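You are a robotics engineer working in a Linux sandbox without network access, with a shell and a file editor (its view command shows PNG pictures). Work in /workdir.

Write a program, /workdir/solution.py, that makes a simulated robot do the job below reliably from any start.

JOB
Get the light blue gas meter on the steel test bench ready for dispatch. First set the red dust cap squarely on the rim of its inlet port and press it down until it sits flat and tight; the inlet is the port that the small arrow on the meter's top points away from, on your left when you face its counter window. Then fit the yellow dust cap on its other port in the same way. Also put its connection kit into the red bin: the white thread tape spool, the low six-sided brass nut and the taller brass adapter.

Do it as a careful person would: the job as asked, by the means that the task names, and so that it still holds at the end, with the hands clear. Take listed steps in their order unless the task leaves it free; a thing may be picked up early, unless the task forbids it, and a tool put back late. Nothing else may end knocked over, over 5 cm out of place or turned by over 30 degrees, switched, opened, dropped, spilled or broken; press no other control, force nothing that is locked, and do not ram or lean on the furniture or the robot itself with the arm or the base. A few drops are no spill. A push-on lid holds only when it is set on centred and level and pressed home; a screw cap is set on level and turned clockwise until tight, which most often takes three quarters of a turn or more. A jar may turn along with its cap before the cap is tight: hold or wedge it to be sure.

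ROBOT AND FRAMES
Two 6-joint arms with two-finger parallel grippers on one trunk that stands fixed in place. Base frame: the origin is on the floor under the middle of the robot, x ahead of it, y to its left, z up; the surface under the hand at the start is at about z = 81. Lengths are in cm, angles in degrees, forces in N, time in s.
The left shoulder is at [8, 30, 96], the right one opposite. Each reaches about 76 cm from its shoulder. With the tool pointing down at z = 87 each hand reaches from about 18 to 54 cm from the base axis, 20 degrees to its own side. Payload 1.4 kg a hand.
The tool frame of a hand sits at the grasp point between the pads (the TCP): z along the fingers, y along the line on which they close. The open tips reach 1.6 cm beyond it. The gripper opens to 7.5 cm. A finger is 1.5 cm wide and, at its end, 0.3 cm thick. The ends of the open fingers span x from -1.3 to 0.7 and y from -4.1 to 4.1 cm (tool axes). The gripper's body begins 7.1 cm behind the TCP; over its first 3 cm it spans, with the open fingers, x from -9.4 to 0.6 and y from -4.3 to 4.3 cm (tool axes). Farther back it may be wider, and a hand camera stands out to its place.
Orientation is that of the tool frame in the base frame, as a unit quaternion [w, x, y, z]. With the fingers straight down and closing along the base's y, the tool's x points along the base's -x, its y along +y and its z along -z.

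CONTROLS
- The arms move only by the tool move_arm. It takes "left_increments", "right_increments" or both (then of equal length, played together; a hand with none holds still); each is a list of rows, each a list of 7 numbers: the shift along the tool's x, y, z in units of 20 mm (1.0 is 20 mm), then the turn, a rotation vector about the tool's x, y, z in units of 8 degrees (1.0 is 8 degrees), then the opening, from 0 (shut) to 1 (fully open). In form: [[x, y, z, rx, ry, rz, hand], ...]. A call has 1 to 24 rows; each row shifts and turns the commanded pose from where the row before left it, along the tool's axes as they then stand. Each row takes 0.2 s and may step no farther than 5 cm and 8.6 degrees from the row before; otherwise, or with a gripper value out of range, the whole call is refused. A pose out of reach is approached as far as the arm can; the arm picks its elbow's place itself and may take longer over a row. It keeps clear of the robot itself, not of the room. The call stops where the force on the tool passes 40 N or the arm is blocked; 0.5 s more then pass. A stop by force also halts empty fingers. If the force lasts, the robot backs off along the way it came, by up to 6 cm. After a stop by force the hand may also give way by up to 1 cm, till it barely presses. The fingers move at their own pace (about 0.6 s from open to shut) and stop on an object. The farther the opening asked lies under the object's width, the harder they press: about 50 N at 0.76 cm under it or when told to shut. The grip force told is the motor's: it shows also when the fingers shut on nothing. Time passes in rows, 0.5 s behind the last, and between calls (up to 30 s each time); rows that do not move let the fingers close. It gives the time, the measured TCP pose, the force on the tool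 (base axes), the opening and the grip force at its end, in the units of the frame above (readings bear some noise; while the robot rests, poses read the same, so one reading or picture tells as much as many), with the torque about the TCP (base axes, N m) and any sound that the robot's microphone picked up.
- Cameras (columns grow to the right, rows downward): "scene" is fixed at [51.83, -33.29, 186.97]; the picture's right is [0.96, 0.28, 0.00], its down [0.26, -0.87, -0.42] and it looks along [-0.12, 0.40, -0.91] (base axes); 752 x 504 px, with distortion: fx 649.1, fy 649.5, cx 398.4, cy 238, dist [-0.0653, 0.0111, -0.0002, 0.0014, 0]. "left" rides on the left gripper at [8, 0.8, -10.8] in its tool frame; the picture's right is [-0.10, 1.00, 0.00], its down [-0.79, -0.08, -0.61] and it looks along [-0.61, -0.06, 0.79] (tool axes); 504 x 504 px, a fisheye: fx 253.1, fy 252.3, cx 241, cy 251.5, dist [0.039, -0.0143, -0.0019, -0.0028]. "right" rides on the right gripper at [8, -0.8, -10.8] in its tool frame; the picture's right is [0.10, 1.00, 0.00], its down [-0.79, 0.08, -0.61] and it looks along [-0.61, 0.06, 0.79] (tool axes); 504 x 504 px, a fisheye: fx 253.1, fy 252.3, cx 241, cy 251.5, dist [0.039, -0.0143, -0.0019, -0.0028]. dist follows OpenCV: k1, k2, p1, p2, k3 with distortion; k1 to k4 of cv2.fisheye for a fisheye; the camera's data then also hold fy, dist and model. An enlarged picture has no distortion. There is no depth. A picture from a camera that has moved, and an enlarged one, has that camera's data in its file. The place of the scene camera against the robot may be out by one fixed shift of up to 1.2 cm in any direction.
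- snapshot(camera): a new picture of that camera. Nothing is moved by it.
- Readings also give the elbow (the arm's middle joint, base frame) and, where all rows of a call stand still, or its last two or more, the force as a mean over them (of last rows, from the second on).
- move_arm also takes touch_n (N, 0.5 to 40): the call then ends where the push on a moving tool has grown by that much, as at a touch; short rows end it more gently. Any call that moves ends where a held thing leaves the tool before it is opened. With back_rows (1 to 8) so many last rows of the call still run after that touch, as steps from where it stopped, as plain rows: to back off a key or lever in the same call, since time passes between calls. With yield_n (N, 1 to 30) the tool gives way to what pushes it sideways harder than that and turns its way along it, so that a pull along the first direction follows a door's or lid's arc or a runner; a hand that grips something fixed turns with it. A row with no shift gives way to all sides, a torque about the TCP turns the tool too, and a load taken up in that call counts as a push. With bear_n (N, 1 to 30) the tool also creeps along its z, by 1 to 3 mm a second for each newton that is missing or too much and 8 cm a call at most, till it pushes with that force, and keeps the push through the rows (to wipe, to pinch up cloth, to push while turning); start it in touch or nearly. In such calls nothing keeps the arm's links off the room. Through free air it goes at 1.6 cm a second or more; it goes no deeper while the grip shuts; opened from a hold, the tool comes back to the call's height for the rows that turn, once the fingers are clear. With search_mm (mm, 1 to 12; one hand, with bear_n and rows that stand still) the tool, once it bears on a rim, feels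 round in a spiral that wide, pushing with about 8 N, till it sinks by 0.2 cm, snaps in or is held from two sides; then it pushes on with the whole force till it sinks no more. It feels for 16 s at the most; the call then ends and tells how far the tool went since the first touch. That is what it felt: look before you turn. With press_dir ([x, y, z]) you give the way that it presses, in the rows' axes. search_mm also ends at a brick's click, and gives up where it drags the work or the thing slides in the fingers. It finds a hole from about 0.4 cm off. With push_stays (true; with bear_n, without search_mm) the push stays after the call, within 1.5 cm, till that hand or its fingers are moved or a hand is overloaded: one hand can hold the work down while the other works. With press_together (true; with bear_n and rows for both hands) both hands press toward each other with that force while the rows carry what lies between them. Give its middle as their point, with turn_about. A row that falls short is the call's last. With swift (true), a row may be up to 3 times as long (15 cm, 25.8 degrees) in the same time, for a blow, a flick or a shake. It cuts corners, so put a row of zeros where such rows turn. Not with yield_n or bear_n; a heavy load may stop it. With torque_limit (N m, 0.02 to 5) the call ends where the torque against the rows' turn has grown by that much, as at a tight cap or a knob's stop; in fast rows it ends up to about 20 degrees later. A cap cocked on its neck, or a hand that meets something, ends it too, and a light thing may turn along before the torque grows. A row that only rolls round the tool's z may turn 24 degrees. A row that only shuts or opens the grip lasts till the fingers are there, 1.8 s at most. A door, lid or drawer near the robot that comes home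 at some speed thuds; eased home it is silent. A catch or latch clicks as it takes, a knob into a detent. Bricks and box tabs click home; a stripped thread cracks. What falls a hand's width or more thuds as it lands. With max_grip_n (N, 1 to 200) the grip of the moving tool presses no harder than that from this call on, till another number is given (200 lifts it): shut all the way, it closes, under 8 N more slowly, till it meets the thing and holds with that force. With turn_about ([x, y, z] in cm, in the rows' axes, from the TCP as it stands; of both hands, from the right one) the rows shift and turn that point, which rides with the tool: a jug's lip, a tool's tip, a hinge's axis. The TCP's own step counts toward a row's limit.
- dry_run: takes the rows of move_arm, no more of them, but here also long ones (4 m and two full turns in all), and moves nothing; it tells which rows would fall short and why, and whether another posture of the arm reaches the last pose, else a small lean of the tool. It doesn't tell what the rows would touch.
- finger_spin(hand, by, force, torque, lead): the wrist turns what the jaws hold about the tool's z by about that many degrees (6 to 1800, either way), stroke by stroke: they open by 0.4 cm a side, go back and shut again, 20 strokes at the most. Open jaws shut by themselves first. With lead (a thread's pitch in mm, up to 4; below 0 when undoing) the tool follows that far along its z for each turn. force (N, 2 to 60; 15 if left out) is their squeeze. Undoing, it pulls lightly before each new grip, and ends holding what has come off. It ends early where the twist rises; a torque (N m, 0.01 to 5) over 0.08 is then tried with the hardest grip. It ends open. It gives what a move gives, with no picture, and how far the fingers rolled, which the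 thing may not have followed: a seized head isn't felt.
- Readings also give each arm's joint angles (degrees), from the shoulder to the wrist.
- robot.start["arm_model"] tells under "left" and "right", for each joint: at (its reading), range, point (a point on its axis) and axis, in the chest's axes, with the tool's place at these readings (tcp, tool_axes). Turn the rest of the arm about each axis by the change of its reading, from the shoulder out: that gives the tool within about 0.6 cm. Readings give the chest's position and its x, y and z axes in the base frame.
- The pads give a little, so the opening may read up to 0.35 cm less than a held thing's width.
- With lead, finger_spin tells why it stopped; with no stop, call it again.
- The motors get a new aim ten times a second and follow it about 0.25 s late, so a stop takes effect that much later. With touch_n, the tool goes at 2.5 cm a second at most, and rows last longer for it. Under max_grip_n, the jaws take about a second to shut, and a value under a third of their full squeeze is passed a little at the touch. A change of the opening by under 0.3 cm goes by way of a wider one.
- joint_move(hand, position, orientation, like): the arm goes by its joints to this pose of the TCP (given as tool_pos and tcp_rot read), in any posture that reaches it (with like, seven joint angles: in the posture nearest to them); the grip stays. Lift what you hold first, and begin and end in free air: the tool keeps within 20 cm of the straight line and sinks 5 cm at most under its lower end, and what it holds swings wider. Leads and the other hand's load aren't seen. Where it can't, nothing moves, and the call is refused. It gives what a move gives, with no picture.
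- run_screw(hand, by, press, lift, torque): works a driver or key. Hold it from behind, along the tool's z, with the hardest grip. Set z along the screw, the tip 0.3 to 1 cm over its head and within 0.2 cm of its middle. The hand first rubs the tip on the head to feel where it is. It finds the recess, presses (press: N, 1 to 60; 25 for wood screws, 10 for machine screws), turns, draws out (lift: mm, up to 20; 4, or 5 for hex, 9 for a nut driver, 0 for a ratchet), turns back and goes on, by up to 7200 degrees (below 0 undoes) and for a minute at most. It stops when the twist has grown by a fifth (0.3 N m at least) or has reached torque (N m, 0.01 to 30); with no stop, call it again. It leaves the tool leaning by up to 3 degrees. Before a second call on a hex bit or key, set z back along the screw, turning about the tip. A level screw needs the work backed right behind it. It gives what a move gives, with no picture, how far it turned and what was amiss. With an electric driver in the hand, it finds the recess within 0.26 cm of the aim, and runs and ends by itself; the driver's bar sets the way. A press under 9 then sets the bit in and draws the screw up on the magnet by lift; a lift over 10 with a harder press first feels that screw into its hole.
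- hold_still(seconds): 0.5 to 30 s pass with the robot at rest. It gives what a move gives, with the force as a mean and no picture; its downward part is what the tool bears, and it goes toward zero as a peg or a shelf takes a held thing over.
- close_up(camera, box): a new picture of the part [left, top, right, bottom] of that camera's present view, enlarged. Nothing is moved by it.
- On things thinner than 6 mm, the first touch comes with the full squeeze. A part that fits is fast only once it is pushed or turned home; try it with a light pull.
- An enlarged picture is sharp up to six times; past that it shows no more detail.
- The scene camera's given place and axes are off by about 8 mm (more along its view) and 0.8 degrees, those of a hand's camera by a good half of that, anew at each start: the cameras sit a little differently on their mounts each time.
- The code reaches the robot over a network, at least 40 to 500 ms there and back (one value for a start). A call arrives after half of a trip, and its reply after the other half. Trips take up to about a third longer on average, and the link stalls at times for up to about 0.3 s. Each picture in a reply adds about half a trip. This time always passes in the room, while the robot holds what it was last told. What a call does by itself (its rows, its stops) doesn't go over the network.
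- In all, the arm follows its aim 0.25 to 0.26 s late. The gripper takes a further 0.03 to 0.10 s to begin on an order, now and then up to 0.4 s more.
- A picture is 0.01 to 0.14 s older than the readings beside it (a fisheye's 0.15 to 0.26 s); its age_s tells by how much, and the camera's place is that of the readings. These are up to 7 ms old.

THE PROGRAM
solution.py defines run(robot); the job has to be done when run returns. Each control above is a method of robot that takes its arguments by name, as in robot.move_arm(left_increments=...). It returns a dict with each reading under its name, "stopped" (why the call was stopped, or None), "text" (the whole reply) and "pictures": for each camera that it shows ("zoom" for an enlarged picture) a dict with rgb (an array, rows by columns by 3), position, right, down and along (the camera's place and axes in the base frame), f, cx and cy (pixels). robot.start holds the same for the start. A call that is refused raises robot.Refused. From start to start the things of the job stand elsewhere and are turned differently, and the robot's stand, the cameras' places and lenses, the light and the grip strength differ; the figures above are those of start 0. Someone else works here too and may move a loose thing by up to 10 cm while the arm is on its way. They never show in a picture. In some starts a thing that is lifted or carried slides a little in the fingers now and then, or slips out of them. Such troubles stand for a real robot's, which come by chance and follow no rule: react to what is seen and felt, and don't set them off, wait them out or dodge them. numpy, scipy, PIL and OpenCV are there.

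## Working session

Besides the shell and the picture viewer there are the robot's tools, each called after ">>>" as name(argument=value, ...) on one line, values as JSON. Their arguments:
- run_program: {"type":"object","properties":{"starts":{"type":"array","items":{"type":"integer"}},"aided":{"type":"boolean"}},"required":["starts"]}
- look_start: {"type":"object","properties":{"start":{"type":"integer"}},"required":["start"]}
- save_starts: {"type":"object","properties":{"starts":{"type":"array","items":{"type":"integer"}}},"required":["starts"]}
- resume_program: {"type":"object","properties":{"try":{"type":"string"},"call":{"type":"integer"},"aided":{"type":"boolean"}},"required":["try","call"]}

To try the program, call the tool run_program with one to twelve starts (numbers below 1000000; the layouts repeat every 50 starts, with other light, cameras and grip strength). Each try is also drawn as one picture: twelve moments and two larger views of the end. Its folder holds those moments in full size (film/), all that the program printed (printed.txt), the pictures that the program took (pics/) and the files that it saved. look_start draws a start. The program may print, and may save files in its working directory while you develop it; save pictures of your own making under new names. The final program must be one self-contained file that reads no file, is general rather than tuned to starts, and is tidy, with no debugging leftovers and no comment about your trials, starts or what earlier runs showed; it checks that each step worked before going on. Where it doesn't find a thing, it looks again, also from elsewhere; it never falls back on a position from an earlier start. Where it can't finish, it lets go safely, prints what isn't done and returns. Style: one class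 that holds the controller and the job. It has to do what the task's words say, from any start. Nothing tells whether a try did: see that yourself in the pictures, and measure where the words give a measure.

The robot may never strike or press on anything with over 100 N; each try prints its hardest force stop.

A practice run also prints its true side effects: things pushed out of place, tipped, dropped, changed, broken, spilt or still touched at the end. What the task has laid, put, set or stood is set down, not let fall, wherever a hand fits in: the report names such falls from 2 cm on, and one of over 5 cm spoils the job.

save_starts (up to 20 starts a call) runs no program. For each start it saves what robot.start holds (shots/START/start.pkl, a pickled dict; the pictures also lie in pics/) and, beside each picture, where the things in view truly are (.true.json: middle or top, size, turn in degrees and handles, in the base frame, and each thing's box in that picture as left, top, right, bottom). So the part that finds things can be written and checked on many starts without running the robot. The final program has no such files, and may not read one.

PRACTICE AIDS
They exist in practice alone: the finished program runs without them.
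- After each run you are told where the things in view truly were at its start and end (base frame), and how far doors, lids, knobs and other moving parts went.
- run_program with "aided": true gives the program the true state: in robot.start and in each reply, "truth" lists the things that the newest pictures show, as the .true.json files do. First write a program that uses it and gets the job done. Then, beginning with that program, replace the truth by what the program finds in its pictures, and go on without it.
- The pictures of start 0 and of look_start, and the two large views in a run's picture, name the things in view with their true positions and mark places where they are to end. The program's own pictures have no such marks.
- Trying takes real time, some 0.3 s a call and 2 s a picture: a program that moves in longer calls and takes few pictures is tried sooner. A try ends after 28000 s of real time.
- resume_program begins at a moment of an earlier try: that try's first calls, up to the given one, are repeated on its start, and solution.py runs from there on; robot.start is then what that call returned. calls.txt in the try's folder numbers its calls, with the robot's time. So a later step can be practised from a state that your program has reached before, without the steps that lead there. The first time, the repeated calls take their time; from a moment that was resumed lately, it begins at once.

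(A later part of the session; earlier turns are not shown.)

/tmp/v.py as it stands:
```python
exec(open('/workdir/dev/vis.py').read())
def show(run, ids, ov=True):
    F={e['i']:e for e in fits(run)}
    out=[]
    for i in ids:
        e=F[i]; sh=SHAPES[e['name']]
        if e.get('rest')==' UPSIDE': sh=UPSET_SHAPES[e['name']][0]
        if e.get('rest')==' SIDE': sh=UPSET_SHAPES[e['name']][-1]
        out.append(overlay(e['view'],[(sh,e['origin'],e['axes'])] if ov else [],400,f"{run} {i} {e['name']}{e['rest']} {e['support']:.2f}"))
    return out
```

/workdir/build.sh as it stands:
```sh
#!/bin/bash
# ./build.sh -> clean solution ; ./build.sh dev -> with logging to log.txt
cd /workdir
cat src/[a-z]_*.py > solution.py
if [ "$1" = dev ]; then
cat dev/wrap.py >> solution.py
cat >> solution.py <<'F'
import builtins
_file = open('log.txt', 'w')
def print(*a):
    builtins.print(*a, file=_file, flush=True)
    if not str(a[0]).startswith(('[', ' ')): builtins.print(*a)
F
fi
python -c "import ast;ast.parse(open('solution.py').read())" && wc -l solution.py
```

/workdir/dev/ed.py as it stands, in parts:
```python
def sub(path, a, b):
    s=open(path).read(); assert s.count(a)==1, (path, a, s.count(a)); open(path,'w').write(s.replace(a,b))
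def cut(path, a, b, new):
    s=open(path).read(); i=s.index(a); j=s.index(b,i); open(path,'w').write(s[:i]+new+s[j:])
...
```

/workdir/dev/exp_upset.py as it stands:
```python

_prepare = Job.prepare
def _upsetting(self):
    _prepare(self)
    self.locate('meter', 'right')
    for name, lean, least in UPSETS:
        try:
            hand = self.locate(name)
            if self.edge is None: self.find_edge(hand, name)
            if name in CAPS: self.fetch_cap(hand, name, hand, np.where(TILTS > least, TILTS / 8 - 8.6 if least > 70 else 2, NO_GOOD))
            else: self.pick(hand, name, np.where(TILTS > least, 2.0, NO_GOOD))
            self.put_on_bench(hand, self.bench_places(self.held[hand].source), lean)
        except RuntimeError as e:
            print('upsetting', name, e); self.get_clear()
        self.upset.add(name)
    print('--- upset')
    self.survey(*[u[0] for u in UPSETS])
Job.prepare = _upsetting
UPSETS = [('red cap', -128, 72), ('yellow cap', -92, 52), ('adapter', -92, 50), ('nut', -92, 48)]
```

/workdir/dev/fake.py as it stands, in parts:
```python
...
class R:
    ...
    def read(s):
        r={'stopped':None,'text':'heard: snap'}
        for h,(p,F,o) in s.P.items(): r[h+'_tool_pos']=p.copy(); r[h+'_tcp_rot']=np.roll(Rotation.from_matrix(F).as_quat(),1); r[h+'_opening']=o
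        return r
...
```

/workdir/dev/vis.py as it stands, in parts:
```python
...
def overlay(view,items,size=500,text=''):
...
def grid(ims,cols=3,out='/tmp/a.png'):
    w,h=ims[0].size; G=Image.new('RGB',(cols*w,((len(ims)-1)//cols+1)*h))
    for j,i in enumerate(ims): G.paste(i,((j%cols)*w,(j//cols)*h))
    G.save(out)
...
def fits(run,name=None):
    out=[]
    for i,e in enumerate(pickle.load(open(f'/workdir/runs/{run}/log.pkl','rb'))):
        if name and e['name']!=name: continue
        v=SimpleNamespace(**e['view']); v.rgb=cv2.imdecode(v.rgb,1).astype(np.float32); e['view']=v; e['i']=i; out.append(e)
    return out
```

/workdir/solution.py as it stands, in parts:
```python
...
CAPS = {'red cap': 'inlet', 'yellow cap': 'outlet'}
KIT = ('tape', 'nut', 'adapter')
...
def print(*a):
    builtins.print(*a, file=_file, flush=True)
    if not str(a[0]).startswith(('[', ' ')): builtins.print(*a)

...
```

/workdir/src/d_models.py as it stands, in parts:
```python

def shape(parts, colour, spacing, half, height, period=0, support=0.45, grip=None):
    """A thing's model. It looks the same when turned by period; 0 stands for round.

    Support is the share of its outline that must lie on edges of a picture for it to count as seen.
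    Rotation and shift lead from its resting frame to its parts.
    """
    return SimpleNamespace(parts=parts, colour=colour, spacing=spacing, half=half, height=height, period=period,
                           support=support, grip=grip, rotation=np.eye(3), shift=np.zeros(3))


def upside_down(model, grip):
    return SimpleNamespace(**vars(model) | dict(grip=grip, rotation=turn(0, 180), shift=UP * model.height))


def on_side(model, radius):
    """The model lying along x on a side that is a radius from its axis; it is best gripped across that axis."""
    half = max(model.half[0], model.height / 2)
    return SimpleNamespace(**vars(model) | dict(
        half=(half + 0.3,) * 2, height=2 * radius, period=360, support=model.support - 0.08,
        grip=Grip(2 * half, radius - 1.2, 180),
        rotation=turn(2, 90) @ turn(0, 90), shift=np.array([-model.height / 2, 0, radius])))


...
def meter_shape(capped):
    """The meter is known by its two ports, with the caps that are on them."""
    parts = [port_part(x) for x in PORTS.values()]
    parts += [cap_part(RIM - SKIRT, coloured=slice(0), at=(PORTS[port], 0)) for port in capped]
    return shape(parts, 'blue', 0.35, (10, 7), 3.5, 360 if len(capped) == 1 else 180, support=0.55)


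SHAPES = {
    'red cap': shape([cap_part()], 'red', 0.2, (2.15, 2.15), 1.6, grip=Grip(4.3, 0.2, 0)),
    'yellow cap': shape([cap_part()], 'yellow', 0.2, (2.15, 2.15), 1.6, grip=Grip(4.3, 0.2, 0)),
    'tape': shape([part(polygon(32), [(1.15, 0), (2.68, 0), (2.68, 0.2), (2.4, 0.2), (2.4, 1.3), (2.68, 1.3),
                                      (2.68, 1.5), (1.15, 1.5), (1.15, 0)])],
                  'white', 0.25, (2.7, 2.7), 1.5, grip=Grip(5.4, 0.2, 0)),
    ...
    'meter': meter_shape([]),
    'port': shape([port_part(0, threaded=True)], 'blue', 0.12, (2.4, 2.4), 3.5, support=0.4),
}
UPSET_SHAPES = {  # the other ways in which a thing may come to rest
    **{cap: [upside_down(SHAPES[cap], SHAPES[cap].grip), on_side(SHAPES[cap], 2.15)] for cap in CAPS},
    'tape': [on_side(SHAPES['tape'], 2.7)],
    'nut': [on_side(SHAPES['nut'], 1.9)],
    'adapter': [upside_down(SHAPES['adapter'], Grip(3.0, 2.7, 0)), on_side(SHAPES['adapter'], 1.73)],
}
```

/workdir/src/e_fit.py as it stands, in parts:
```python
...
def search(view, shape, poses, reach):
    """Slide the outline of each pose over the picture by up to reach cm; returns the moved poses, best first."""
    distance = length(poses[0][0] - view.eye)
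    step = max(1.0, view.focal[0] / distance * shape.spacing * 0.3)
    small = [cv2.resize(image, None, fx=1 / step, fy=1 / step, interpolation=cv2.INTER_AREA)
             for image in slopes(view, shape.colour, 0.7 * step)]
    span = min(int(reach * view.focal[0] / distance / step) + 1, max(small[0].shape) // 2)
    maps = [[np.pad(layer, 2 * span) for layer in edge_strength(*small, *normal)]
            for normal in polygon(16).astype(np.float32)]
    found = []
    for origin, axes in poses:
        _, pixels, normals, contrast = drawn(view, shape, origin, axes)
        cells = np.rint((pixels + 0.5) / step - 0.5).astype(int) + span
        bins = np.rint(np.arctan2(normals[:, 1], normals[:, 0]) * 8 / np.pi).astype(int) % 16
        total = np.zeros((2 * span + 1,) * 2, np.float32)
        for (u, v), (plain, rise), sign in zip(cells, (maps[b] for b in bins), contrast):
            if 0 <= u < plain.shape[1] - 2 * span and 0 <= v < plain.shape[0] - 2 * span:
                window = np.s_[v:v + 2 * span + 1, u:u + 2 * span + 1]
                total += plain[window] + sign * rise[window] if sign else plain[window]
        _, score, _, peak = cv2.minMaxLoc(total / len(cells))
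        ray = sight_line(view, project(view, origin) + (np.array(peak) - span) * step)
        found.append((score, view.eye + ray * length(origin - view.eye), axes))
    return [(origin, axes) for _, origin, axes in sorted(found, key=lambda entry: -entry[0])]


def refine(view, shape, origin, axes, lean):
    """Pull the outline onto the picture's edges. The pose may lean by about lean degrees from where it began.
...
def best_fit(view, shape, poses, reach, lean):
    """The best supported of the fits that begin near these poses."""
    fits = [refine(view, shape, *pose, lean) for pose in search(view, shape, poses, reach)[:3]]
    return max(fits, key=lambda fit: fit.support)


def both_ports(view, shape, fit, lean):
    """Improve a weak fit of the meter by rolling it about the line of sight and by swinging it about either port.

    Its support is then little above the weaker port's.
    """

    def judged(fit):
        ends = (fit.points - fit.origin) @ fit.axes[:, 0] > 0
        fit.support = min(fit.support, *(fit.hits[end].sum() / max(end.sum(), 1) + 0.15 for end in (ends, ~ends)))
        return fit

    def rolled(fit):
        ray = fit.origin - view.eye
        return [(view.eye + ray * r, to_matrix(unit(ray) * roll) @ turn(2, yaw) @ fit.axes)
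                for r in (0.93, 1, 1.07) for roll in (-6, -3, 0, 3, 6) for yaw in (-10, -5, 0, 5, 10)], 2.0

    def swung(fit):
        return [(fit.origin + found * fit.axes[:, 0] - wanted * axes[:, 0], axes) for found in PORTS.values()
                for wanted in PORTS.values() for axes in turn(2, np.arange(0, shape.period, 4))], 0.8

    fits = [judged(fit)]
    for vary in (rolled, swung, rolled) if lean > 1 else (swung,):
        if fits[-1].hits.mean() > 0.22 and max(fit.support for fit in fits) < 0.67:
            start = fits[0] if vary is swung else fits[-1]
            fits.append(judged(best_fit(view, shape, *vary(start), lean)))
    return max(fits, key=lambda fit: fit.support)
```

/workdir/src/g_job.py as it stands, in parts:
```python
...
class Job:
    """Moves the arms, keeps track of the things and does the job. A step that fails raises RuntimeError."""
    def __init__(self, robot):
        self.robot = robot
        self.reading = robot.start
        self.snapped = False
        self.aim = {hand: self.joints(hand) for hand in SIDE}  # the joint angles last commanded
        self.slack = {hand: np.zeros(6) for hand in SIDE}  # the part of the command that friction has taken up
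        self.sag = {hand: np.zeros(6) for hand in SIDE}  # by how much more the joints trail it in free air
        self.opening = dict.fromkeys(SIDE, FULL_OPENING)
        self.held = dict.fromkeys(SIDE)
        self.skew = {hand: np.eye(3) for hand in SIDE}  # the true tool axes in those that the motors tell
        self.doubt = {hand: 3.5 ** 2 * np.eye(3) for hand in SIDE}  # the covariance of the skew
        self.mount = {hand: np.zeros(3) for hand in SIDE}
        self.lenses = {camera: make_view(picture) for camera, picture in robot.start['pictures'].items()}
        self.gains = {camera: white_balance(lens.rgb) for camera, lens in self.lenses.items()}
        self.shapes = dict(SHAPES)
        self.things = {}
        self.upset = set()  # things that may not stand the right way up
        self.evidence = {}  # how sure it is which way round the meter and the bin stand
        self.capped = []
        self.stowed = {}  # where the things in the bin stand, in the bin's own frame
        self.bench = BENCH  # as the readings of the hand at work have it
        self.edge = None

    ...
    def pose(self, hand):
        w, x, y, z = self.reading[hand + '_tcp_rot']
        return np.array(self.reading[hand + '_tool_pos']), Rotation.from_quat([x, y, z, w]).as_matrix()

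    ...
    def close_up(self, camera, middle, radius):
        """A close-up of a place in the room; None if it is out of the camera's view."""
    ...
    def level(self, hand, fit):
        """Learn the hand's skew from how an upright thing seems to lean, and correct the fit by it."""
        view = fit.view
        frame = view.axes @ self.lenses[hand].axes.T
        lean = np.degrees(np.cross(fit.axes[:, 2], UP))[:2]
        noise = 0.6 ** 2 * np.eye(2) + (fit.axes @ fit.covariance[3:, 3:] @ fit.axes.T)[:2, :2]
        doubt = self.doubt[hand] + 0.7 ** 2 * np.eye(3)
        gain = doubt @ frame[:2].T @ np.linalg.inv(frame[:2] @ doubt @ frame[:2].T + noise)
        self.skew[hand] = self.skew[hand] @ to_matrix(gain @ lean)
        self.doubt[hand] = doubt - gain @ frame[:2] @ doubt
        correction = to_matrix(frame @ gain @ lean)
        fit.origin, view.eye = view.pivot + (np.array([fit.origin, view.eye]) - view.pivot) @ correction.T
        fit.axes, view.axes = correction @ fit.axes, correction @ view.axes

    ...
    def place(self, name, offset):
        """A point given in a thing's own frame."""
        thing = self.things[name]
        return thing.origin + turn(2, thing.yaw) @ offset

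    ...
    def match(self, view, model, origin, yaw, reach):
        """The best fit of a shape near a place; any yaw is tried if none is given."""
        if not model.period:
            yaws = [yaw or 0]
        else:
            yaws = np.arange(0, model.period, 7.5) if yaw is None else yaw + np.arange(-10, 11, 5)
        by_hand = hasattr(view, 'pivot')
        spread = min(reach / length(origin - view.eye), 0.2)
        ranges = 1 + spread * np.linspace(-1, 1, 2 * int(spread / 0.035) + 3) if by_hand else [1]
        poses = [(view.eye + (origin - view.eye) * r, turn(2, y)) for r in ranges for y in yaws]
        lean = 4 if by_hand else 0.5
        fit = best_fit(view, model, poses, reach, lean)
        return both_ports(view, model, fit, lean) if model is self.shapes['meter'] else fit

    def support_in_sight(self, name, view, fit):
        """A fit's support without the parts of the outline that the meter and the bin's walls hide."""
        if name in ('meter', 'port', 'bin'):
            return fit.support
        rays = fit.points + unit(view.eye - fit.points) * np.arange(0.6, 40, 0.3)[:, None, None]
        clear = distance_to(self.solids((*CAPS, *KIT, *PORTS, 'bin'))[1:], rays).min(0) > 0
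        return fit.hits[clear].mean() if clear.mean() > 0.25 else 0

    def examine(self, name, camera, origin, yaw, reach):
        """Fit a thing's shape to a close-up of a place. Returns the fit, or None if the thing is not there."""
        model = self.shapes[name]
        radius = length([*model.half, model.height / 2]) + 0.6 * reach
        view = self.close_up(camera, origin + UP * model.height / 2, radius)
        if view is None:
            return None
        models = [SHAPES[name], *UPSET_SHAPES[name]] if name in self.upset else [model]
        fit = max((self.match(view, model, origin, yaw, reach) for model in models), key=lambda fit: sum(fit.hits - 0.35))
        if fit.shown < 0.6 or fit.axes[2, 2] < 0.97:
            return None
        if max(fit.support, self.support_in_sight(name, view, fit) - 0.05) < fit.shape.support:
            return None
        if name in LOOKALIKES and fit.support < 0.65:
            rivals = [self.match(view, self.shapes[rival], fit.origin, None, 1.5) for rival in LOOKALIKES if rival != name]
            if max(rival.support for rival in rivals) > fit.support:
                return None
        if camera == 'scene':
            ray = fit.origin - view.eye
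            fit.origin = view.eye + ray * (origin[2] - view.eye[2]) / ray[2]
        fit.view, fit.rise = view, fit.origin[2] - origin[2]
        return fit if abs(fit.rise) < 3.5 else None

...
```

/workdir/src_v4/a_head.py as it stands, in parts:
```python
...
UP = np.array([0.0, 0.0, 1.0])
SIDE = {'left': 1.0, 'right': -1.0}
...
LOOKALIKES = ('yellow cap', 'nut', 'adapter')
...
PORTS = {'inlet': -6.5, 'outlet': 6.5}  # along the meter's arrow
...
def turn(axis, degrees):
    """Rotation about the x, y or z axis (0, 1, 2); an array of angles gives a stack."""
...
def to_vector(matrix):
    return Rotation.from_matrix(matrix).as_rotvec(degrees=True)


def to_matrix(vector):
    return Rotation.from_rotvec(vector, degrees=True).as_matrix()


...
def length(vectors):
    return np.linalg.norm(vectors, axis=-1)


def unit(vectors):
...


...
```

```bash
cd /workdir && cat > /tmp/5.py <<'E'
exec(open('/tmp/v.py').read())
ims=[]
for run,i in (('026_start7',23),('026_start7',148),('026_start7',30),('026_start0',156)):
    e=[e for e in fits(run) if e['i']==i][0]; v=e['view']; m=SHAPES[e['name']] if i!=156 else UPSET_SHAPES['red cap'][0]; o=e['guess'][0]; reach=e['reach']
    spread=min(reach/length(o-v.eye),0.2); ranges=1+spread*np.linspace(-1,1,2*int(spread/0.035)+3)
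    yaws=np.arange(0,m.period,7.5) if m.period else [0]
    poses=[(v.eye+(o-v.eye)*r,turn(2,y)) for r in ranges for y in yaws]
    S=search(v,m,poses,reach)
    print(run,i,'dist %.1f'%length(o-v.eye),'f',v.focal,v.rgb.shape,'centre',v.centre)
    for p in S[:8]:
        f=refine(v,m,*p,4); print('  r %.2f'%(length(p[0]-v.eye)/length(o-v.eye)),p[0],'-> %.2f'%(length(f.origin-v.eye)/length(o-v.eye)),f.origin,'%.2f'%f.support, np.degrees(np.cross(f.axes[:,2], UP))[:2])
    ims+= [overlay(v,[(m,*S[0])],400),overlay(v,[(m,*e['guess'])],400)]
grid(ims[::2]+ims[1::2],4)
E
OMP_NUM_THREADS=1 python /tmp/5.py
```

```text
026_start7 23 dist 13.4 f [379.6 379.6] (504, 504, 3) centre [191.7 659.3]
  r 0.83 [ 48.3  -41.03  82.7 ] -> 0.85 [ 48.47 -40.92  82.61] 0.49 [2.48 0.47]
  r 0.80 [ 47.93 -41.27  82.79] -> 0.82 [ 48.12 -41.1   82.71] 0.49 [ 3.91 -0.31]
  r 1.03 [ 50.66 -39.82  82.08] -> 1.00 [ 50.34 -40.08  82.11] 0.41 [3.65 1.55]
  r 1.07 [ 51.05 -39.62  81.97] -> 1.01 [ 50.37 -40.07  82.1 ] 0.42 [3.65 1.6 ]
  r 0.87 [ 48.73 -40.87  82.6 ] -> 0.87 [ 48.78 -40.82  82.52] 0.35 [2.45 0.38]
  r 1.10 [ 51.44 -39.41  81.86] -> 1.01 [ 50.4  -40.05  82.1 ] 0.42 [3.6  1.27]
  r 1.00 [ 50.28 -40.03  82.2 ] -> 0.96 [ 49.81 -40.34  82.25] 0.45 [4.2  1.13]
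  r 1.17 [ 52.22 -39.02  81.65] -> 1.13 [ 51.79 -39.35  81.76] 0.38 [1.94 1.39]
026_start7 148 dist 13.1 f [373.6 373.6] (504, 504, 3) centre [196.6 645.2]
  r 0.90 [ 49.37 -41.08  82.63] -> 0.87 [ 49.08 -41.3   82.74] 0.39 [4.74 1.57]
  r 0.93 [ 49.72 -40.82  82.52] -> 0.92 [ 49.59 -40.93  82.56] 0.40 [2.53 1.37]
  r 0.87 [ 48.99 -41.13  82.9 ] -> 0.86 [ 48.99 -41.18  82.93] 0.31 [-0.04  2.2 ]
  r 0.97 [ 50.09 -40.6   82.42] -> 0.96 [ 49.95 -40.65  82.46] 0.36 [2.62 2.25]
  r 1.20 [ 53.23 -40.13  82.09] -> 1.16 [ 52.81 -40.28  82.23] 0.20 [-0.14  1.01]
  r 1.17 [ 52.8  -40.23  82.15] -> 1.14 [ 52.51 -40.34  82.28] 0.19 [1.08 2.34]
  r 1.10 [ 51.95 -40.44  82.29] -> 1.06 [ 51.5  -40.65  82.41] 0.22 [0.9  1.54]
  r 0.83 [ 48.55 -41.24  82.96] -> 0.84 [ 48.66 -41.27  83.  ] 0.39 [2.18 3.34]
026_start7 30 dist 27.1 f [717.4 717.4] (504, 504, 3) centre [766.9 674.2]
  r 1.15 [64.75 27.54 78.86] -> 1.15 [64.74 27.67 78.87] 0.33 [-1.43  1.45]
  r 1.15 [64.75 27.54 78.86] -> 1.13 [64.41 27.57 79.03] 0.38 [ 0.64 -1.33]
  r 1.12 [64.24 27.8  79.42] -> 1.11 [63.97 27.91 79.61] 0.37 [-1.94 -0.57]
  r 1.12 [64.17 27.64 79.44] -> 1.09 [63.63 27.93 80.02] 0.30 [-1.56 -0.78]
  r 1.09 [63.67 27.9  80.  ] -> 1.07 [63.34 28.08 80.51] 0.33 [-0.15  0.63]
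  r 1.15 [64.74 27.48 78.87] -> 1.14 [64.64 27.61 78.91] 0.19 [-1.09 -0.48]
  r 1.09 [63.73 28.   80.01] -> 1.10 [63.94 27.92 79.64] 0.33 [-1.88 -0.67]
  r 1.03 [62.67 28.42 81.15] -> 1.04 [62.73 28.39 80.89] 0.49 [-2.18 -4.02]
026_start0 156 dist 64.7 f [1270.1 1270.1] (504, 504, 3) centre [1531.5 1145.9]
  r 1.00 [ 45.22 -38.29  82.44] -> 0.98 [ 45.07 -37.41  83.08] 0.52 [-1.35  0.82]
  r 1.02 [ 45.47 -39.4   81.68] -> 1.01 [ 45.32 -38.56  82.24] 0.37 [-0.99  2.24]
  r 0.98 [ 44.92 -37.19  83.18] -> 0.96 [ 44.71 -36.16  83.91] 0.53 [-1.8  -0.24]
  r 1.04 [ 45.72 -39.91  80.07] -> 1.07 [ 46.02 -41.2   79.26] 0.53 [2.63 0.87]
  r 0.96 [ 44.64 -36.04  83.86] -> 0.95 [ 44.67 -35.8   84.11] 0.50 [-2.19  1.11]
```

View /tmp/a.png

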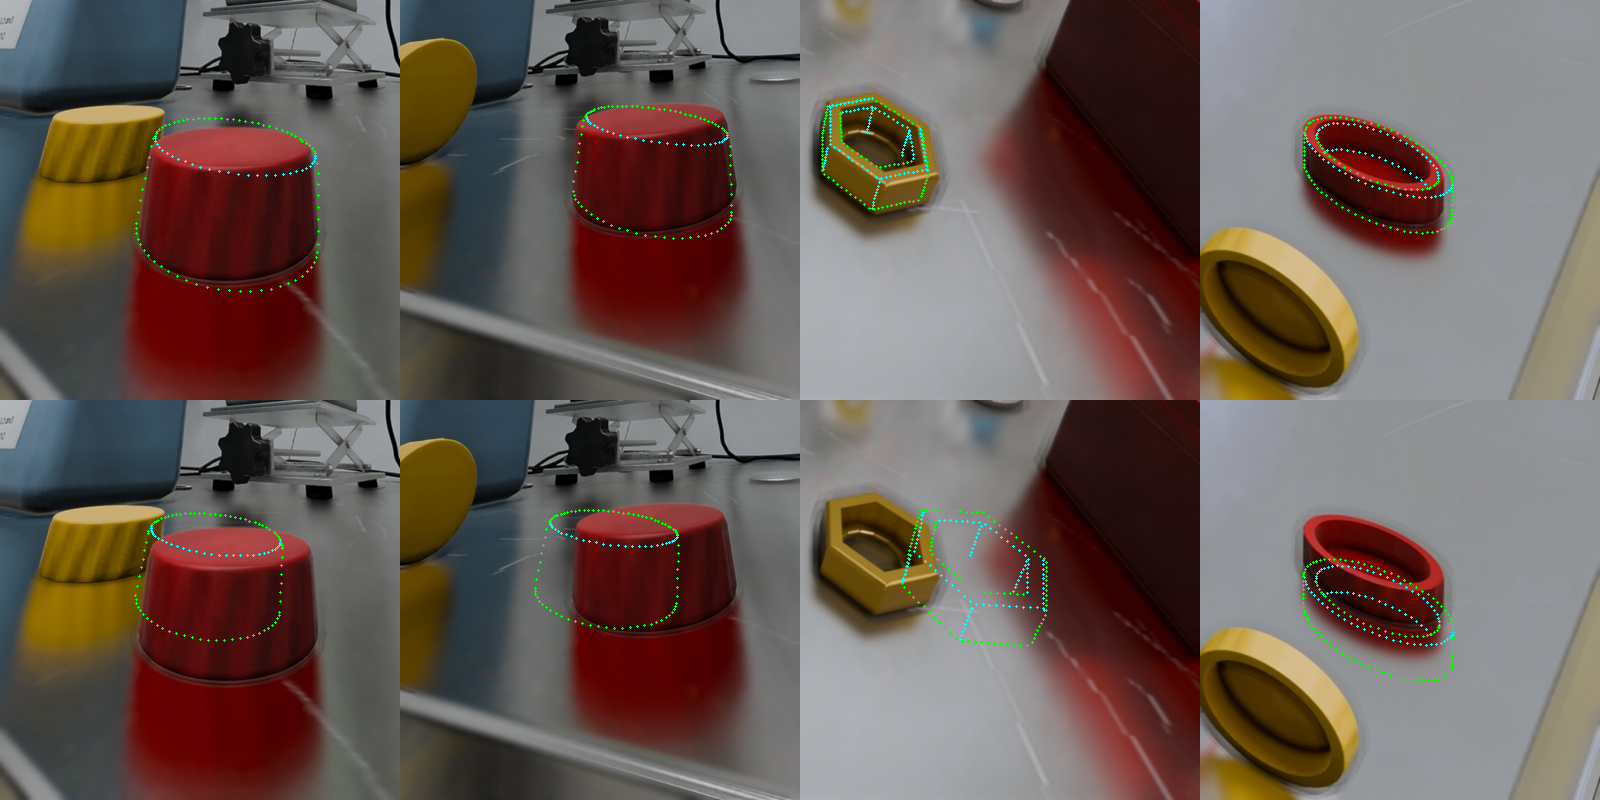

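```bash
cd /workdir && grep -E "skew|travel r" runs/026_start7/log.txt | sed -n 1,34p | cut -c1-100; grep -E "skew|travel r|red cap (UPSIDE )?hand" runs/026_start7/log.txt | grep -A12 -B3 "fit#161" | cut -c1-120
```

```text
[33 33] travel r at [ 32.9 -32.  104.6] tilt 19 hd -0 op 7.5
[35 33]      skew [-0.3  3.5  0.1] -> [ 53.17 -25.21  82.56]
[36 38] travel r at [ 23.2 -47.   99.3] tilt 2 hd -45 op 7.5
[38 46] travel r at [ 52.  -14.4 121.3] tilt 55 hd 18 op 7.5
[39 46]      skew [-0.4  3.3 -0.5] -> [ 60.1   -9.72 107.51]
[40 52] travel r at [ 41.5 -25.6 104.8] tilt 26 hd 6 op 7.5
[41 52]      skew [-0.4  4.7 -0.3] -> [ 51.14 -31.25  82.44]
[42 52]      skew [-0.3  5.1 -0.3] -> [ 52.78 -25.33  82.33]
[44 59] travel r at [ 52.6 -26.1  90.5] tilt 32 hd 69 op 6.9
[45 59]      skew [-1.8  4.3  1.9] -> [ 53.79 -26.42  81.91]
[52 70] travel r at [ 49.8 -40.3  93.3] tilt 33 hd 70 op 4.17
[61 87] travel r at [ 46.5 -38.6  95. ] tilt 26 hd -13 op 5.08
[62 87]      skew [-0.5  5.1  1.8] -> [ 50.71 -32.17  82.58]
[63 87]      skew [-0.2  5.4  1.7] -> [ 49.72 -39.2   82.34]
[65 95] travel r at [ 49.2 -39.6  93.5] tilt 80 hd 35 op 6.91
[69 105] travel r at [ 45.3 -31.1  94.6] tilt 32 hd -2 op 7.46
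[70 105]      skew [-0.   5.   1.4] -> [ 49.96 -38.84  82.36]
[71 105]      skew [0.  5.5 1.3] -> [ 50.65 -31.83  82.54]
[72 113] travel r at [ 50.3 -31.3  90.4] tilt 60 hd -45 op 6.86
[73 113]      skew [-1.9  4.2 -3.4] -> [ 50.1  -31.4   82.28]
[74 115] travel r at [ 49.5 -31.   89.3] tilt 60 hd -40 op 6.86
[75 115]      skew [-1.8  3.7 -3.9] -> [ 50.3  -31.51  82.39]
[84 132] travel r at [ 50.  -26.7  94.6] tilt 32 hd -89 op 4.15
[92 148] travel r at [ 23.1 -46.9  98.9] tilt 4 hd -41 op 5.04
[95 156]      skew [ 1.2  1.4 -0.6] -> [62.78 27.92 81.22]
[96 156]      skew [ 1.1  1.8 -0.7] -> [64.15 42.32 81.8 ]
[98 164]      skew [ 0.8  1.8 -1.7] -> [63.8  42.68 82.02]
[115 196]      skew [ 0.8  2.4 -1.6] -> [62.51 27.72 81.49]
[117 202]      skew [ 0.8  2.2 -1.5] -> [62.4  28.04 81.82]
[171 380] travel r at [ 32.9 -32.  104.7] tilt 16 hd 4 op 5.04
[176 404] travel r at [ 34.  -12.  119.9] tilt 41 hd 24 op 5.04
[184 445] travel r at [ 33.9 -45.9 105.4] tilt 17 hd -6 op 5.04
[188 461] travel r at [ 23.1 -47.   99. ] tilt 4 hd -41 op 5.04
[190 469] travel r at [ 52.4 -13.  120.3] tilt 55 hd 20 op 5.04
[209 528]   fit#159 red cap UPSIDE hand [ 49.3 -41.   82.7] y0 ln [6. 3.] sup 0.56 err [-0.6 -1.9  1.7] ty-90 tt0
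[209 528]      skew [0.1 4.2 2.9] -> [ 48.83 -40.15  82.6 ]
[210 532] travel r at [ 48.  -40.5  92.5] tilt 80 hd 25 op 6.87
[211 532]   fit#161 red cap hand [ 48.5 -40.4  82.8] y0 ln [4. 0.] sup 0.86 err [-1.4 -1.3  1.8] ty-90 tt0
[211 532]   fit#162 red cap UPSIDE hand [ 48.5 -40.5  82.7] y0 ln [4. 1.] sup 0.82 err [-1.4 -1.4  1.7] ty-90 tt0
[211 532]      skew [0.4 3.1 5.5] -> [ 48.51 -39.98  82.79]
[216 551] travel r at [ 51.7 -11.2 121.2] tilt 55 hd 21 op 7.46
[217 551]      skew [2.6 3.3 4.5] -> [ 60.09  -9.88 107.7 ]
[219 560] travel r at [ 44.9 -37.4  96.4] tilt 26 hd -13 op 7.46
[221 560]   fit#169 red cap hand [ 49.9 -40.1  82.6] y0 ln [1. 2.] sup 0.90 err [ 0.  -1.   1.6] ty-90 tt0
[221 560]   fit#170 red cap UPSIDE hand [ 50.1 -40.1  82.3] y0 ln [1. 1.] sup 0.91 err [ 0.2 -1.   1.3] ty-90 tt0
[221 560]      skew [1.9 3.9 4.5] -> [ 49.98 -39.9   82.21]
[223 574] travel r at [ 49.2 -40.4  93.7] tilt 82 hd 30 op 6.86
[224 574]   fit#172 red cap hand [ 48.7 -40.2  82.5] y0 ln [4. 1.] sup 0.73 err [-1.2 -1.1  1.5] ty-90 tt0
[224 574]   fit#173 red cap UPSIDE hand [ 48.7 -40.2  82.5] y0 ln [2. 1.] sup 0.65 err [-1.2 -1.1  1.5] ty-90 tt0
[224 574]      skew [2.8 3.5 7.4] -> [ 48.47 -39.67  82.54]
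```

```bash
cd /workdir && cat > /tmp/e.py <<'E'
exec(open('/workdir/dev/ed.py').read())
D='/workdir/src/d_models.py'; F='/workdir/src/e_fit.py'; C='/workdir/src/c_shapes.py'
cut(D,"def shape(","def upside_down",'''def shape(parts, colour, spacing, half, height, period=0, support=0.45, tint=0.3, grip=None):
    """A thing's model. It looks the same when turned by period; 0 stands for round.

    To count as seen, it needs this share of its outline on edges of a picture (support) and this much of its
    colour along them (tint). Rotation and shift lead from its resting frame to its parts.
    """
    return SimpleNamespace(parts=parts, colour=colour, spacing=spacing, half=half, height=height, period=period,
                           support=support, tint=tint, grip=grip, rotation=np.eye(3), shift=np.zeros(3))


''')
sub(D,"support=model.support - 0.08,\n","support=model.support - 0.08, tint=0.75,\n")
sub(D,"else 180, support=0.55)","else 180, support=0.55, tint=0)")
sub(D,"3.5, support=0.4)","3.5, support=0.4, tint=0)")
sub(F,"""    span = min(int(reach * view.focal[0] / distance / step) + 1, max(small[0].shape) // 2)
""","""    stretch = (unit(poses[0][0] - view.eye) @ view.axes[:, 2]) ** -2
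    span = min(int(reach * stretch * view.focal[0] / distance / step) + 1, max(small[0].shape) // 2)
""")
cut(F,"def both_ports(","    def judged",'''def rolled(view, fit):
    """Poses near a fit, rolled about the line of sight as a hand's camera may be."""
    ray = fit.origin - view.eye
    yaws = (-10, -5, 0, 5, 10) if fit.shape.period else (0,)
    return [(view.eye + ray * r, to_matrix(unit(ray) * roll) @ turn(2, yaw) @ fit.axes)
            for r in (0.93, 1, 1.07) for roll in (-6, -3, 0, 3, 6) for yaw in yaws], 2.0


def swung(view, fit):
    """Poses of the meter that keep one of a fit's ports in place."""
    return [(fit.origin + found * fit.axes[:, 0] - wanted * axes[:, 0], axes) for found in PORTS.values()
            for wanted in PORTS.values() for axes in turn(2, np.arange(0, fit.shape.period, 4))], 0.8


def both_ports(view, fit, lean):
    """Improve a weak fit of the meter by rolling and swinging it. Its support is then little above the weaker port's."""

''')
cut(F,"    def rolled(fit)","    fits = [judged(fit)]","")
sub(F,"best_fit(view, shape, *vary(start), lean)","best_fit(view, fit.shape, *vary(view, start), lean)")
sub(G,"""        return both_ports(view, model, fit, lean) if model is self.shapes['meter'] else fit
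""","""        if model is self.shapes['meter']:
            return both_ports(view, fit, lean)
        if by_hand and 0.33 < fit.support < 0.65:
            return max(fit, best_fit(view, model, *rolled(view, fit), lean), key=lambda fit: fit.support)
        return fit
""")
cut(G,"    def examine(","        if camera == 'scene':",'''    def is_credible(self, name, view, fit):
        """Whether a fit shows the thing itself, rather than something else that has some of its edges."""
        if fit.shown < 0.6 or fit.axes[2, 2] < 0.97 or fit.tint < fit.shape.tint:
            return False
        if max(fit.support, self.support_in_sight(name, view, fit) - 0.05) < fit.shape.support:
            return False
        rivals = [rival for rival in LOOKALIKES if rival != name] if name in LOOKALIKES and fit.support < 0.65 else []
        return all(self.match(view, self.shapes[rival], fit.origin, None, 1.5).support < fit.support for rival in rivals)

    def examine(self, name, camera, origin, yaw, reach):
        """Fit a thing's shape to a close-up of a place. Returns the fit, or None if the thing is not there."""
        model = self.shapes[name]
        radius = length([*model.half, model.height / 2]) + 0.6 * reach
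        view = self.close_up(camera, origin + UP * model.height / 2, radius)
        if view is None:
            return None
        models = [SHAPES[name], *UPSET_SHAPES[name]] if name in self.upset else [model]
        fits = (self.match(view, model, origin, yaw, reach) for model in models)
        fits = [fit for fit in fits if self.is_credible(name, view, fit)]
        if not fits:
            return None
        fit = max(fits, key=lambda fit: np.sum(fit.hits - 0.45))
''')
sub(G,"""        doubt = self.doubt[hand] + 0.7 ** 2 * np.eye(3)
""","""        turned = length(to_vector(self.levelled[hand].T @ frame))
        doubt = self.doubt[hand] + np.hypot(0.7, 0.03 * turned) ** 2 * np.eye(3)
""")
sub(G,"""        self.doubt[hand] = doubt - gain @ frame[:2] @ doubt
""","""        self.doubt[hand], self.levelled[hand] = doubt - gain @ frame[:2] @ doubt, frame
""")
sub(G,"""        self.mount = {""","""        self.levelled = {hand: self.pose(hand)[1] for hand in SIDE}  # the tool axes at which it was last learnt
        self.mount = {""")
E
python /tmp/e.py; cat > /tmp/5.py <<'E'
exec(open('/tmp/v.py').read()); exec(open('/workdir/src/g_job.py').read())
import time
job=SimpleNamespace(shapes=dict(SHAPES))
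ims=[]
for run,i in (('026_start7',23),('026_start7',148),('026_start7',30),('026_start0',156),('026_start0',176),('026_start7',96),('026_start0',249),('026_start0',264)):
    e=[e for e in fits(run) if e['i']==i][0]; v=e['view']; m=SHAPES[e['name']] if i not in (156,96,249,264) else UPSET_SHAPES[e['name']][0 if i==156 else 1]
    t=time.time(); f=Job.match(job,v,m,e['guess'][0],None,e['reach']); print(i,'%.2f'%f.support,f.origin,np.degrees(np.cross(f.axes[:,2], UP))[:2],'%.1fs'%(time.time()-t))
    ims.append(overlay(v,[(m,f.origin,f.axes)],400,'%d %.2f'%(i,f.support)))
grid(ims,4)
E
OMP_NUM_THREADS=1 python /tmp/5.py
```

```text
23 0.83 [ 48.51 -40.96  82.58] [6.42 0.23] 1.4s
148 0.73 [ 48.92 -41.39  82.83] [7.82 3.84] 1.3s
30 0.79 [63.04 28.38 81.06] [-2.16  1.18] 2.9s
156 0.91 [ 45.92 -40.84  80.91] [0.85 0.03] 0.8s
176 0.87 [ 44.74 -46.8   81.72] [0.67 0.13] 0.6s
96 0.44 [52.44 48.16 81.44] [-1.47 -0.39] 4.7s
249 0.64 [49.4  54.31 87.63] [-0.03 -0.43] 13.0s
264 0.47 [45.45 47.29 81.52] [-2.22  0.33] 9.9s
```

View /tmp/a.png

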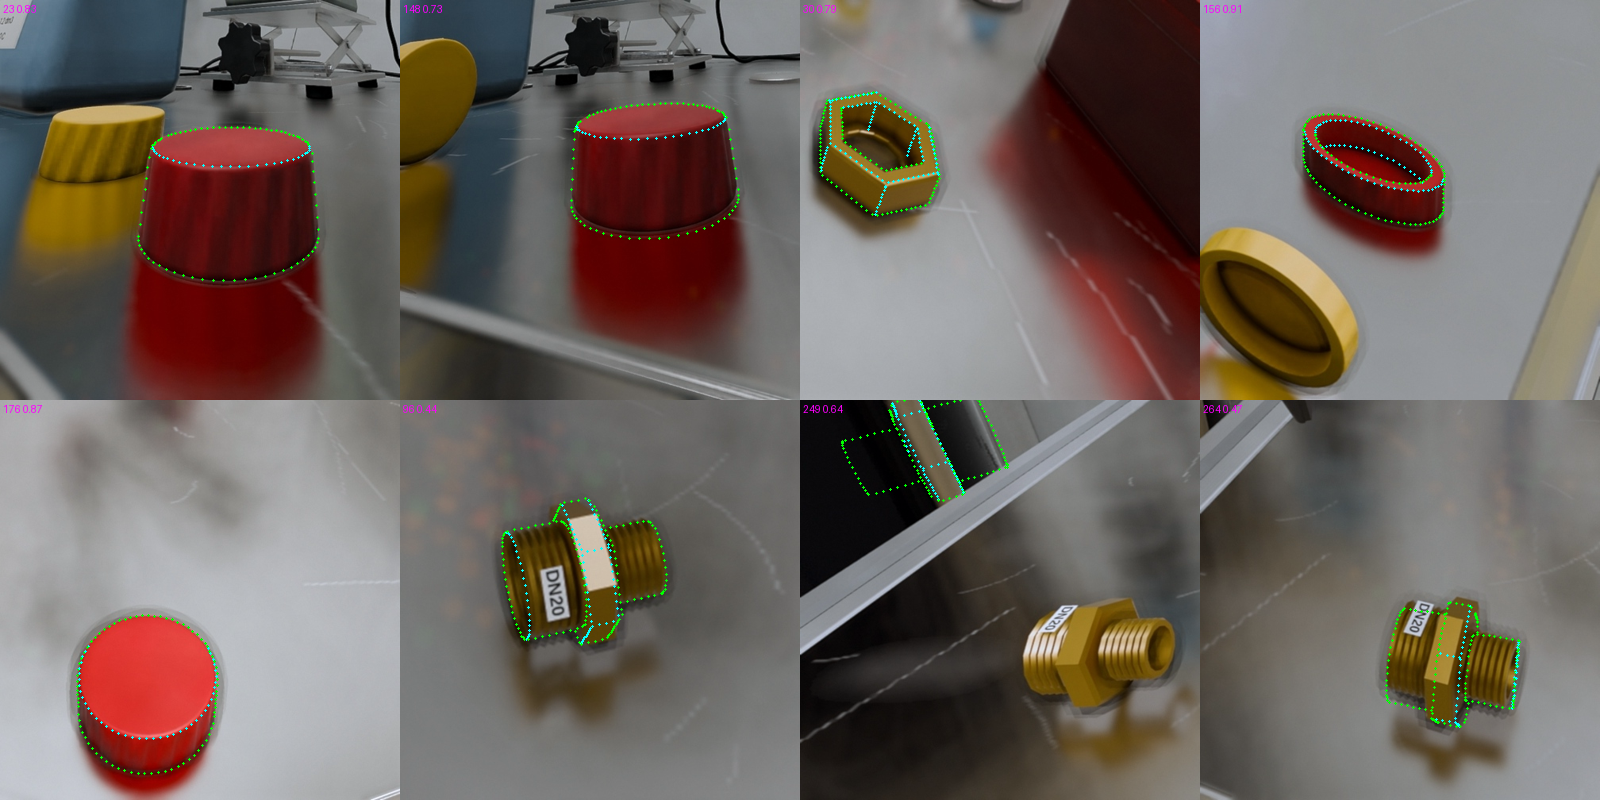

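```bash
cd /workdir && cat > dev/exp_drop.py <<'E'
# opens the fingers in mid-carry, once per thing, to practise the recovery
import random
_play0 = Job.play; _dropped = {}; 
def _dropping_play(self, hand, path):
    held = self.held[hand]; path = np.array(path)
    if not _dropped:
        rnd = random.Random(int(abs(self.robot.start['left_tool_pos'][0] * 1000 + self.robot.start['right_tool_pos'][1] * 77777)))
        for n in (*CAPS, *KIT): _dropped[n] = [rnd.choice((0, 1, 1, 2, 3) if n in CAPS else (0, 1, 1, 2)), rnd.random()]
    if held and len(path) > 3 and length(path[-1] - self.aim[hand]) > 4:
        d = _dropped[held.name]; d[0] -= 1
        if d[0] == -1:
            k = max(1, int(len(path) * d[1])); _play0(self, hand, path[:k])
            print('--- dropping', held.name, 'at', self.pose(hand)[0])
            self.opening[hand] = min(7.5, held.width + 1.5)
            self.held[hand] = None; _play0(self, hand, [self.aim[hand]] * 4)
            self.opening[hand] = 0; self.held[hand] = held
            return _play0(self, hand, np.vstack([[self.aim[hand]] * 4, path[k:]]))
    return _play0(self, hand, path)
Job.play = _dropping_play
E
./build.sh dev && cat dev/exp_upset.py >> solution.py
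```

```text
1580 solution.py
```

>>> run_program(starts=[0,7], aided=true)

```text
start 0: the program ran to its end; ended at 201 s after 102 calls; force stops 0; side effects: meter cap in is still touched; meter cap out is still touched; picture: runs/027_start0/film.png
truly, at the start (base frame, cm): gas meter middle [52.0, -7.0, 95.0], turned 16.0 degrees; thread tape middle [45.1, 13.1, 81.7], turned 47.0 degrees; flat-cell bin middle [59.0, 16.0, 85.0], turned 0.0 degrees; union nut middle [42.2, 30.9, 81.9], turned -73.0 degrees; brass adapter middle [52.3, 34.0, 83.0], turned -51.0 degrees; dust cap middle [46.0, -32.0, 81.8], turned -90.0 degrees; dust cap middle [48.0, -26.0, 81.8], turned -90.0 degrees; clamp button middle [39.6, 42.5, 76.7], slid to -0.0 (shut 0.0, open 0.4); jack knob middle [69.5, -23.0, 85.2], turned to 1079.3 degrees (shut 0.0, open 1080.0); flow nozzle middle [69.5, 27.0, 83.1], turned -90.0 degrees; left flap latch middle [41.4, 36.8, 58.4], slid to 0.0 (shut 0.0, open 2.0); flow nozzle middle [69.0, 20.0, 83.1], turned -70.0 degrees; worn gasket middle [68.5, 10.0, 81.1], turned -90.0 degrees; gasket middle [70.0, -10.0, 81.1], turned -90.0 degrees; jack plate middle [82.0, -23.0, 89.7], slid to 2.4 (shut 0.0, open 2.4); clamp ram middle [79.0, 46.5, 94.5], slid to 0.0 (shut -0.1, open 3.4)
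truly, at the end (base frame, cm): gas meter middle [52.0, -7.0, 95.0], turned 16.0 degrees; thread tape middle [45.1, 13.1, 81.7], turned 47.0 degrees; flat-cell bin middle [59.0, 16.0, 85.0], turned 0.0 degrees; union nut middle [42.2, 30.9, 81.9], turned -73.0 degrees; brass adapter middle [52.3, 34.0, 83.0], turned -51.0 degrees; dust cap middle [45.4, -43.6, 85.1], turned 12.0 degrees; dust cap middle [46.0, -32.0, 81.8], turned -90.0 degrees; blanking cap middle [70.0, -42.0, 81.3], turned -90.0 degrees; pipe clamp middle [69.9, -51.2, 81.7], turned 110.0 degrees; clamp button middle [39.6, 42.5, 76.7], slid to -0.0 (shut 0.0, open 0.4); jack knob middle [69.5, -23.0, 85.2], turned to 1079.3 degrees (shut 0.0, open 1080.0); right flap latch middle [41.4, -66.8, 58.4], slid to 0.0 (shut 0.0, open 2.0); jack link middle [82.0, -30.2, 86.2], turned to -0.0 degrees (shut -10.0, open 1.0); jack link middle [82.0, -29.6, 86.2], turned to -0.0 degrees (shut -10.0, open 1.0); gasket middle [70.0, -10.0, 81.1], turned -90.0 degrees; jack plate middle [82.0, -23.0, 89.7], slid to 2.4 (shut 0.0, open 2.4)
truly, parts that move: clamp button slides from 0 (shut) to 4 (open) mm: -0 at the start, -0 to -0 on the way, -0 at the end; jack knob turns from 0 (shut) to 1080 (open) degrees: 1079.3 at the start, 1079.3 to 1079.3 on the way, 1079.3 at the end; left flap latch slides from 0 (shut) to 20 (open) mm: 0 at the start, 0 to 0 on the way, 0 at the end; jack plate slides from 0 (shut) to 24 (open) mm: 24 at the start, 24 to 24 on the way, 24 at the end; clamp ram slides from -1 (shut) to 34 (open) mm: 0 at the start, 0 to 0 on the way, 0 at the end; jack link turns from -10 (shut) to 1 (open) degrees: -0 at the start, -0 to -0 on the way, -0 at the end; jack link turns from -10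 (shut) to 1 (open) degrees: -0 at the start, -0 to -0 on the way, -0 at the end; pipe sealing head slides from 0 (shut) to 9 (open) mm: 3.3 at the start, 3.3 to 3.3 on the way, 3.3 at the end
upsetting red cap something is in the way of the red cap
Traceback (most recent call last):
  File "solution.py", line 1592, in _upsetting
    self.put_on_bench(hand, self.bench_places(self.held[hand].source), lean)
    ~~~~~~~~~~~~~~~~~^^^^^^^^^^^^^^^^^^^^^^^^^^^^^^^^^^^^^^^^^^^^^^^^^^^^^^^
  File "solution.py", line 1241, in put_on_bench
    self.put(hand, position, frame, way)
    ~~~~~~~~^^^^^^^^^^^^^^^^^^^^^^^^^^^^
  File "solution.py", line 1527, in g
    r = f(s, *a, **k)
  File "solution.py", line 1226, in put
    raise RuntimeError(f'something is in the way of the {held.name}')
RuntimeError: something is in the way of the red cap

During handling of the above exception, another exception occurred:

Traceback (most recent call last):
  File "solution.py", line 1565, in run
    try: job.run()
         ~~~~~~~^^
  File "solution.py", line 1467, in run
    self.attempt('looking round', self.prepare)
    ~~~~~~~~~~~~^^^^^^^^^^^^^^^^^^^^^^^^^^^^^^^
  File "solution.py", line 1453, in attempt
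    if self.succeeds(what, step, *arguments):
       ~~~~~~~~~~~~~^^^^^^^^^^^^^^^^^^^^^^^^
  File "solution.py", line 1444, in succeeds
    step(*arguments)
    ~~~~^^^^^^^^^^^^
  File "solution.py", line 1594, in _upsetting
    print('upsetting', name, e); self.get_clear()
                                 ~~~~~~~~~~~~~~^^
  File "solution.py", line 1527, in g
    r = f(s, *a, **k)
TypeError: Job.get_clear() missing 1 required positional argument: 'hand'

start 7: the program ran to its end; ended at 1870 s after 532 calls; force stops 0; side effects: none; picture: runs/027_start7/film.png
truly, at the start (base frame, cm): gas meter middle [58.5, -10.5, 95.0], turned -90.0 degrees; thread tape middle [50.9, 9.4, 81.7], turned 60.0 degrees; flat-cell bin middle [63.4, 10.7, 85.0], turned 3.0 degrees; union nut middle [62.4, 28.2, 81.9], turned -163.0 degrees; brass adapter middle [64.1, 42.6, 83.0], turned -40.0 degrees; dust cap middle [51.0, -32.0, 81.8], turned -90.0 degrees; dust cap middle [53.0, -26.0, 81.8], turned -90.0 degrees; clamp button middle [44.6, 42.5, 76.7], slid to -0.0 (shut 0.0, open 0.4); left flap latch middle [46.4, 36.8, 58.4], slid to 0.0 (shut 0.0, open 2.0); flow nozzle middle [74.5, 25.5, 83.1], turned -90.0 degrees; jack knob middle [74.5, -23.0, 85.2], turned to 1079.3 degrees (shut 0.0, open 1080.0); flow nozzle middle [74.0, 18.5, 83.1], turned -70.0 degrees; blanking cap middle [75.0, -42.0, 81.3], turned -90.0 degrees; gasket middle [75.0, -11.5, 81.1], turned -90.0 degrees; worn gasket middle [73.5, 8.5, 81.1], turned -90.0 degrees; pipe clamp middle [74.9, -51.2, 81.7], turned 110.0 degrees
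truly, at the end (base frame, cm): gas meter middle [58.6, -10.4, 95.0], turned -90.0 degrees; thread tape middle [65.6, 8.8, 82.1], turned 70.0 degrees; flat-cell bin middle [63.4, 10.7, 85.0], turned 3.0 degrees; union nut middle [54.3, 35.9, 82.9], turned -175.0 degrees; brass adapter middle [53.7, 46.9, 82.7], turned -151.0 degrees; clamp button middle [44.6, 42.5, 76.7], slid to -0.0 (shut 0.0, open 0.4)
truly, parts that move: clamp button slides from 0 (shut) to 4 (open) mm: -0 at the start, -0 to -0 on the way, -0 at the end; left flap latch slides from 0 (shut) to 20 (open) mm: 0 at the start, 0 to 0 on the way, 0 at the end; jack knob turns from 0 (shut) to 1080 (open) degrees: 1079.3 at the start, 1079.3 to 1079.3 on the way, 1079.3 at the end; pipe sealing head slides from 0 (shut) to 9 (open) mm: 3.3 at the start, 3.3 to 3.3 on the way, 3.3 at the end; pick-up head turns from 0 (shut) to 50 (open) degrees: 0 at the start, 0 to 0 on the way, 0 at the end; jack plate slides from 0 (shut) to 24 (open) mm: 24 at the start, 24 to 24 on the way, 24 at the end; jack link turns from -10 (shut) to 1 (open) degrees: -0 at the start, -0 to -0 on the way, -0 at the end; jack link turns from -10 (shut) to 1 (open) degrees: -0 at the start, -0 to -0 on the way, -0 at the end
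--- upset
nut: the nut is no longer where it was
nut: the nut is no longer where it was
nut: the nut is no longer where it was
nut: the nut is no longer where it was
nut: the nut is no longer where it was
adapter: the adapter is no longer where it was
adapter: the adapter is no longer where it was
adapter: the adapter is no longer where it was
adapter: the adapter is no longer where it was
adapter: the adapter is no longer where it was
Not done: the nut is not in the bin; the adapter is not in the bin
```

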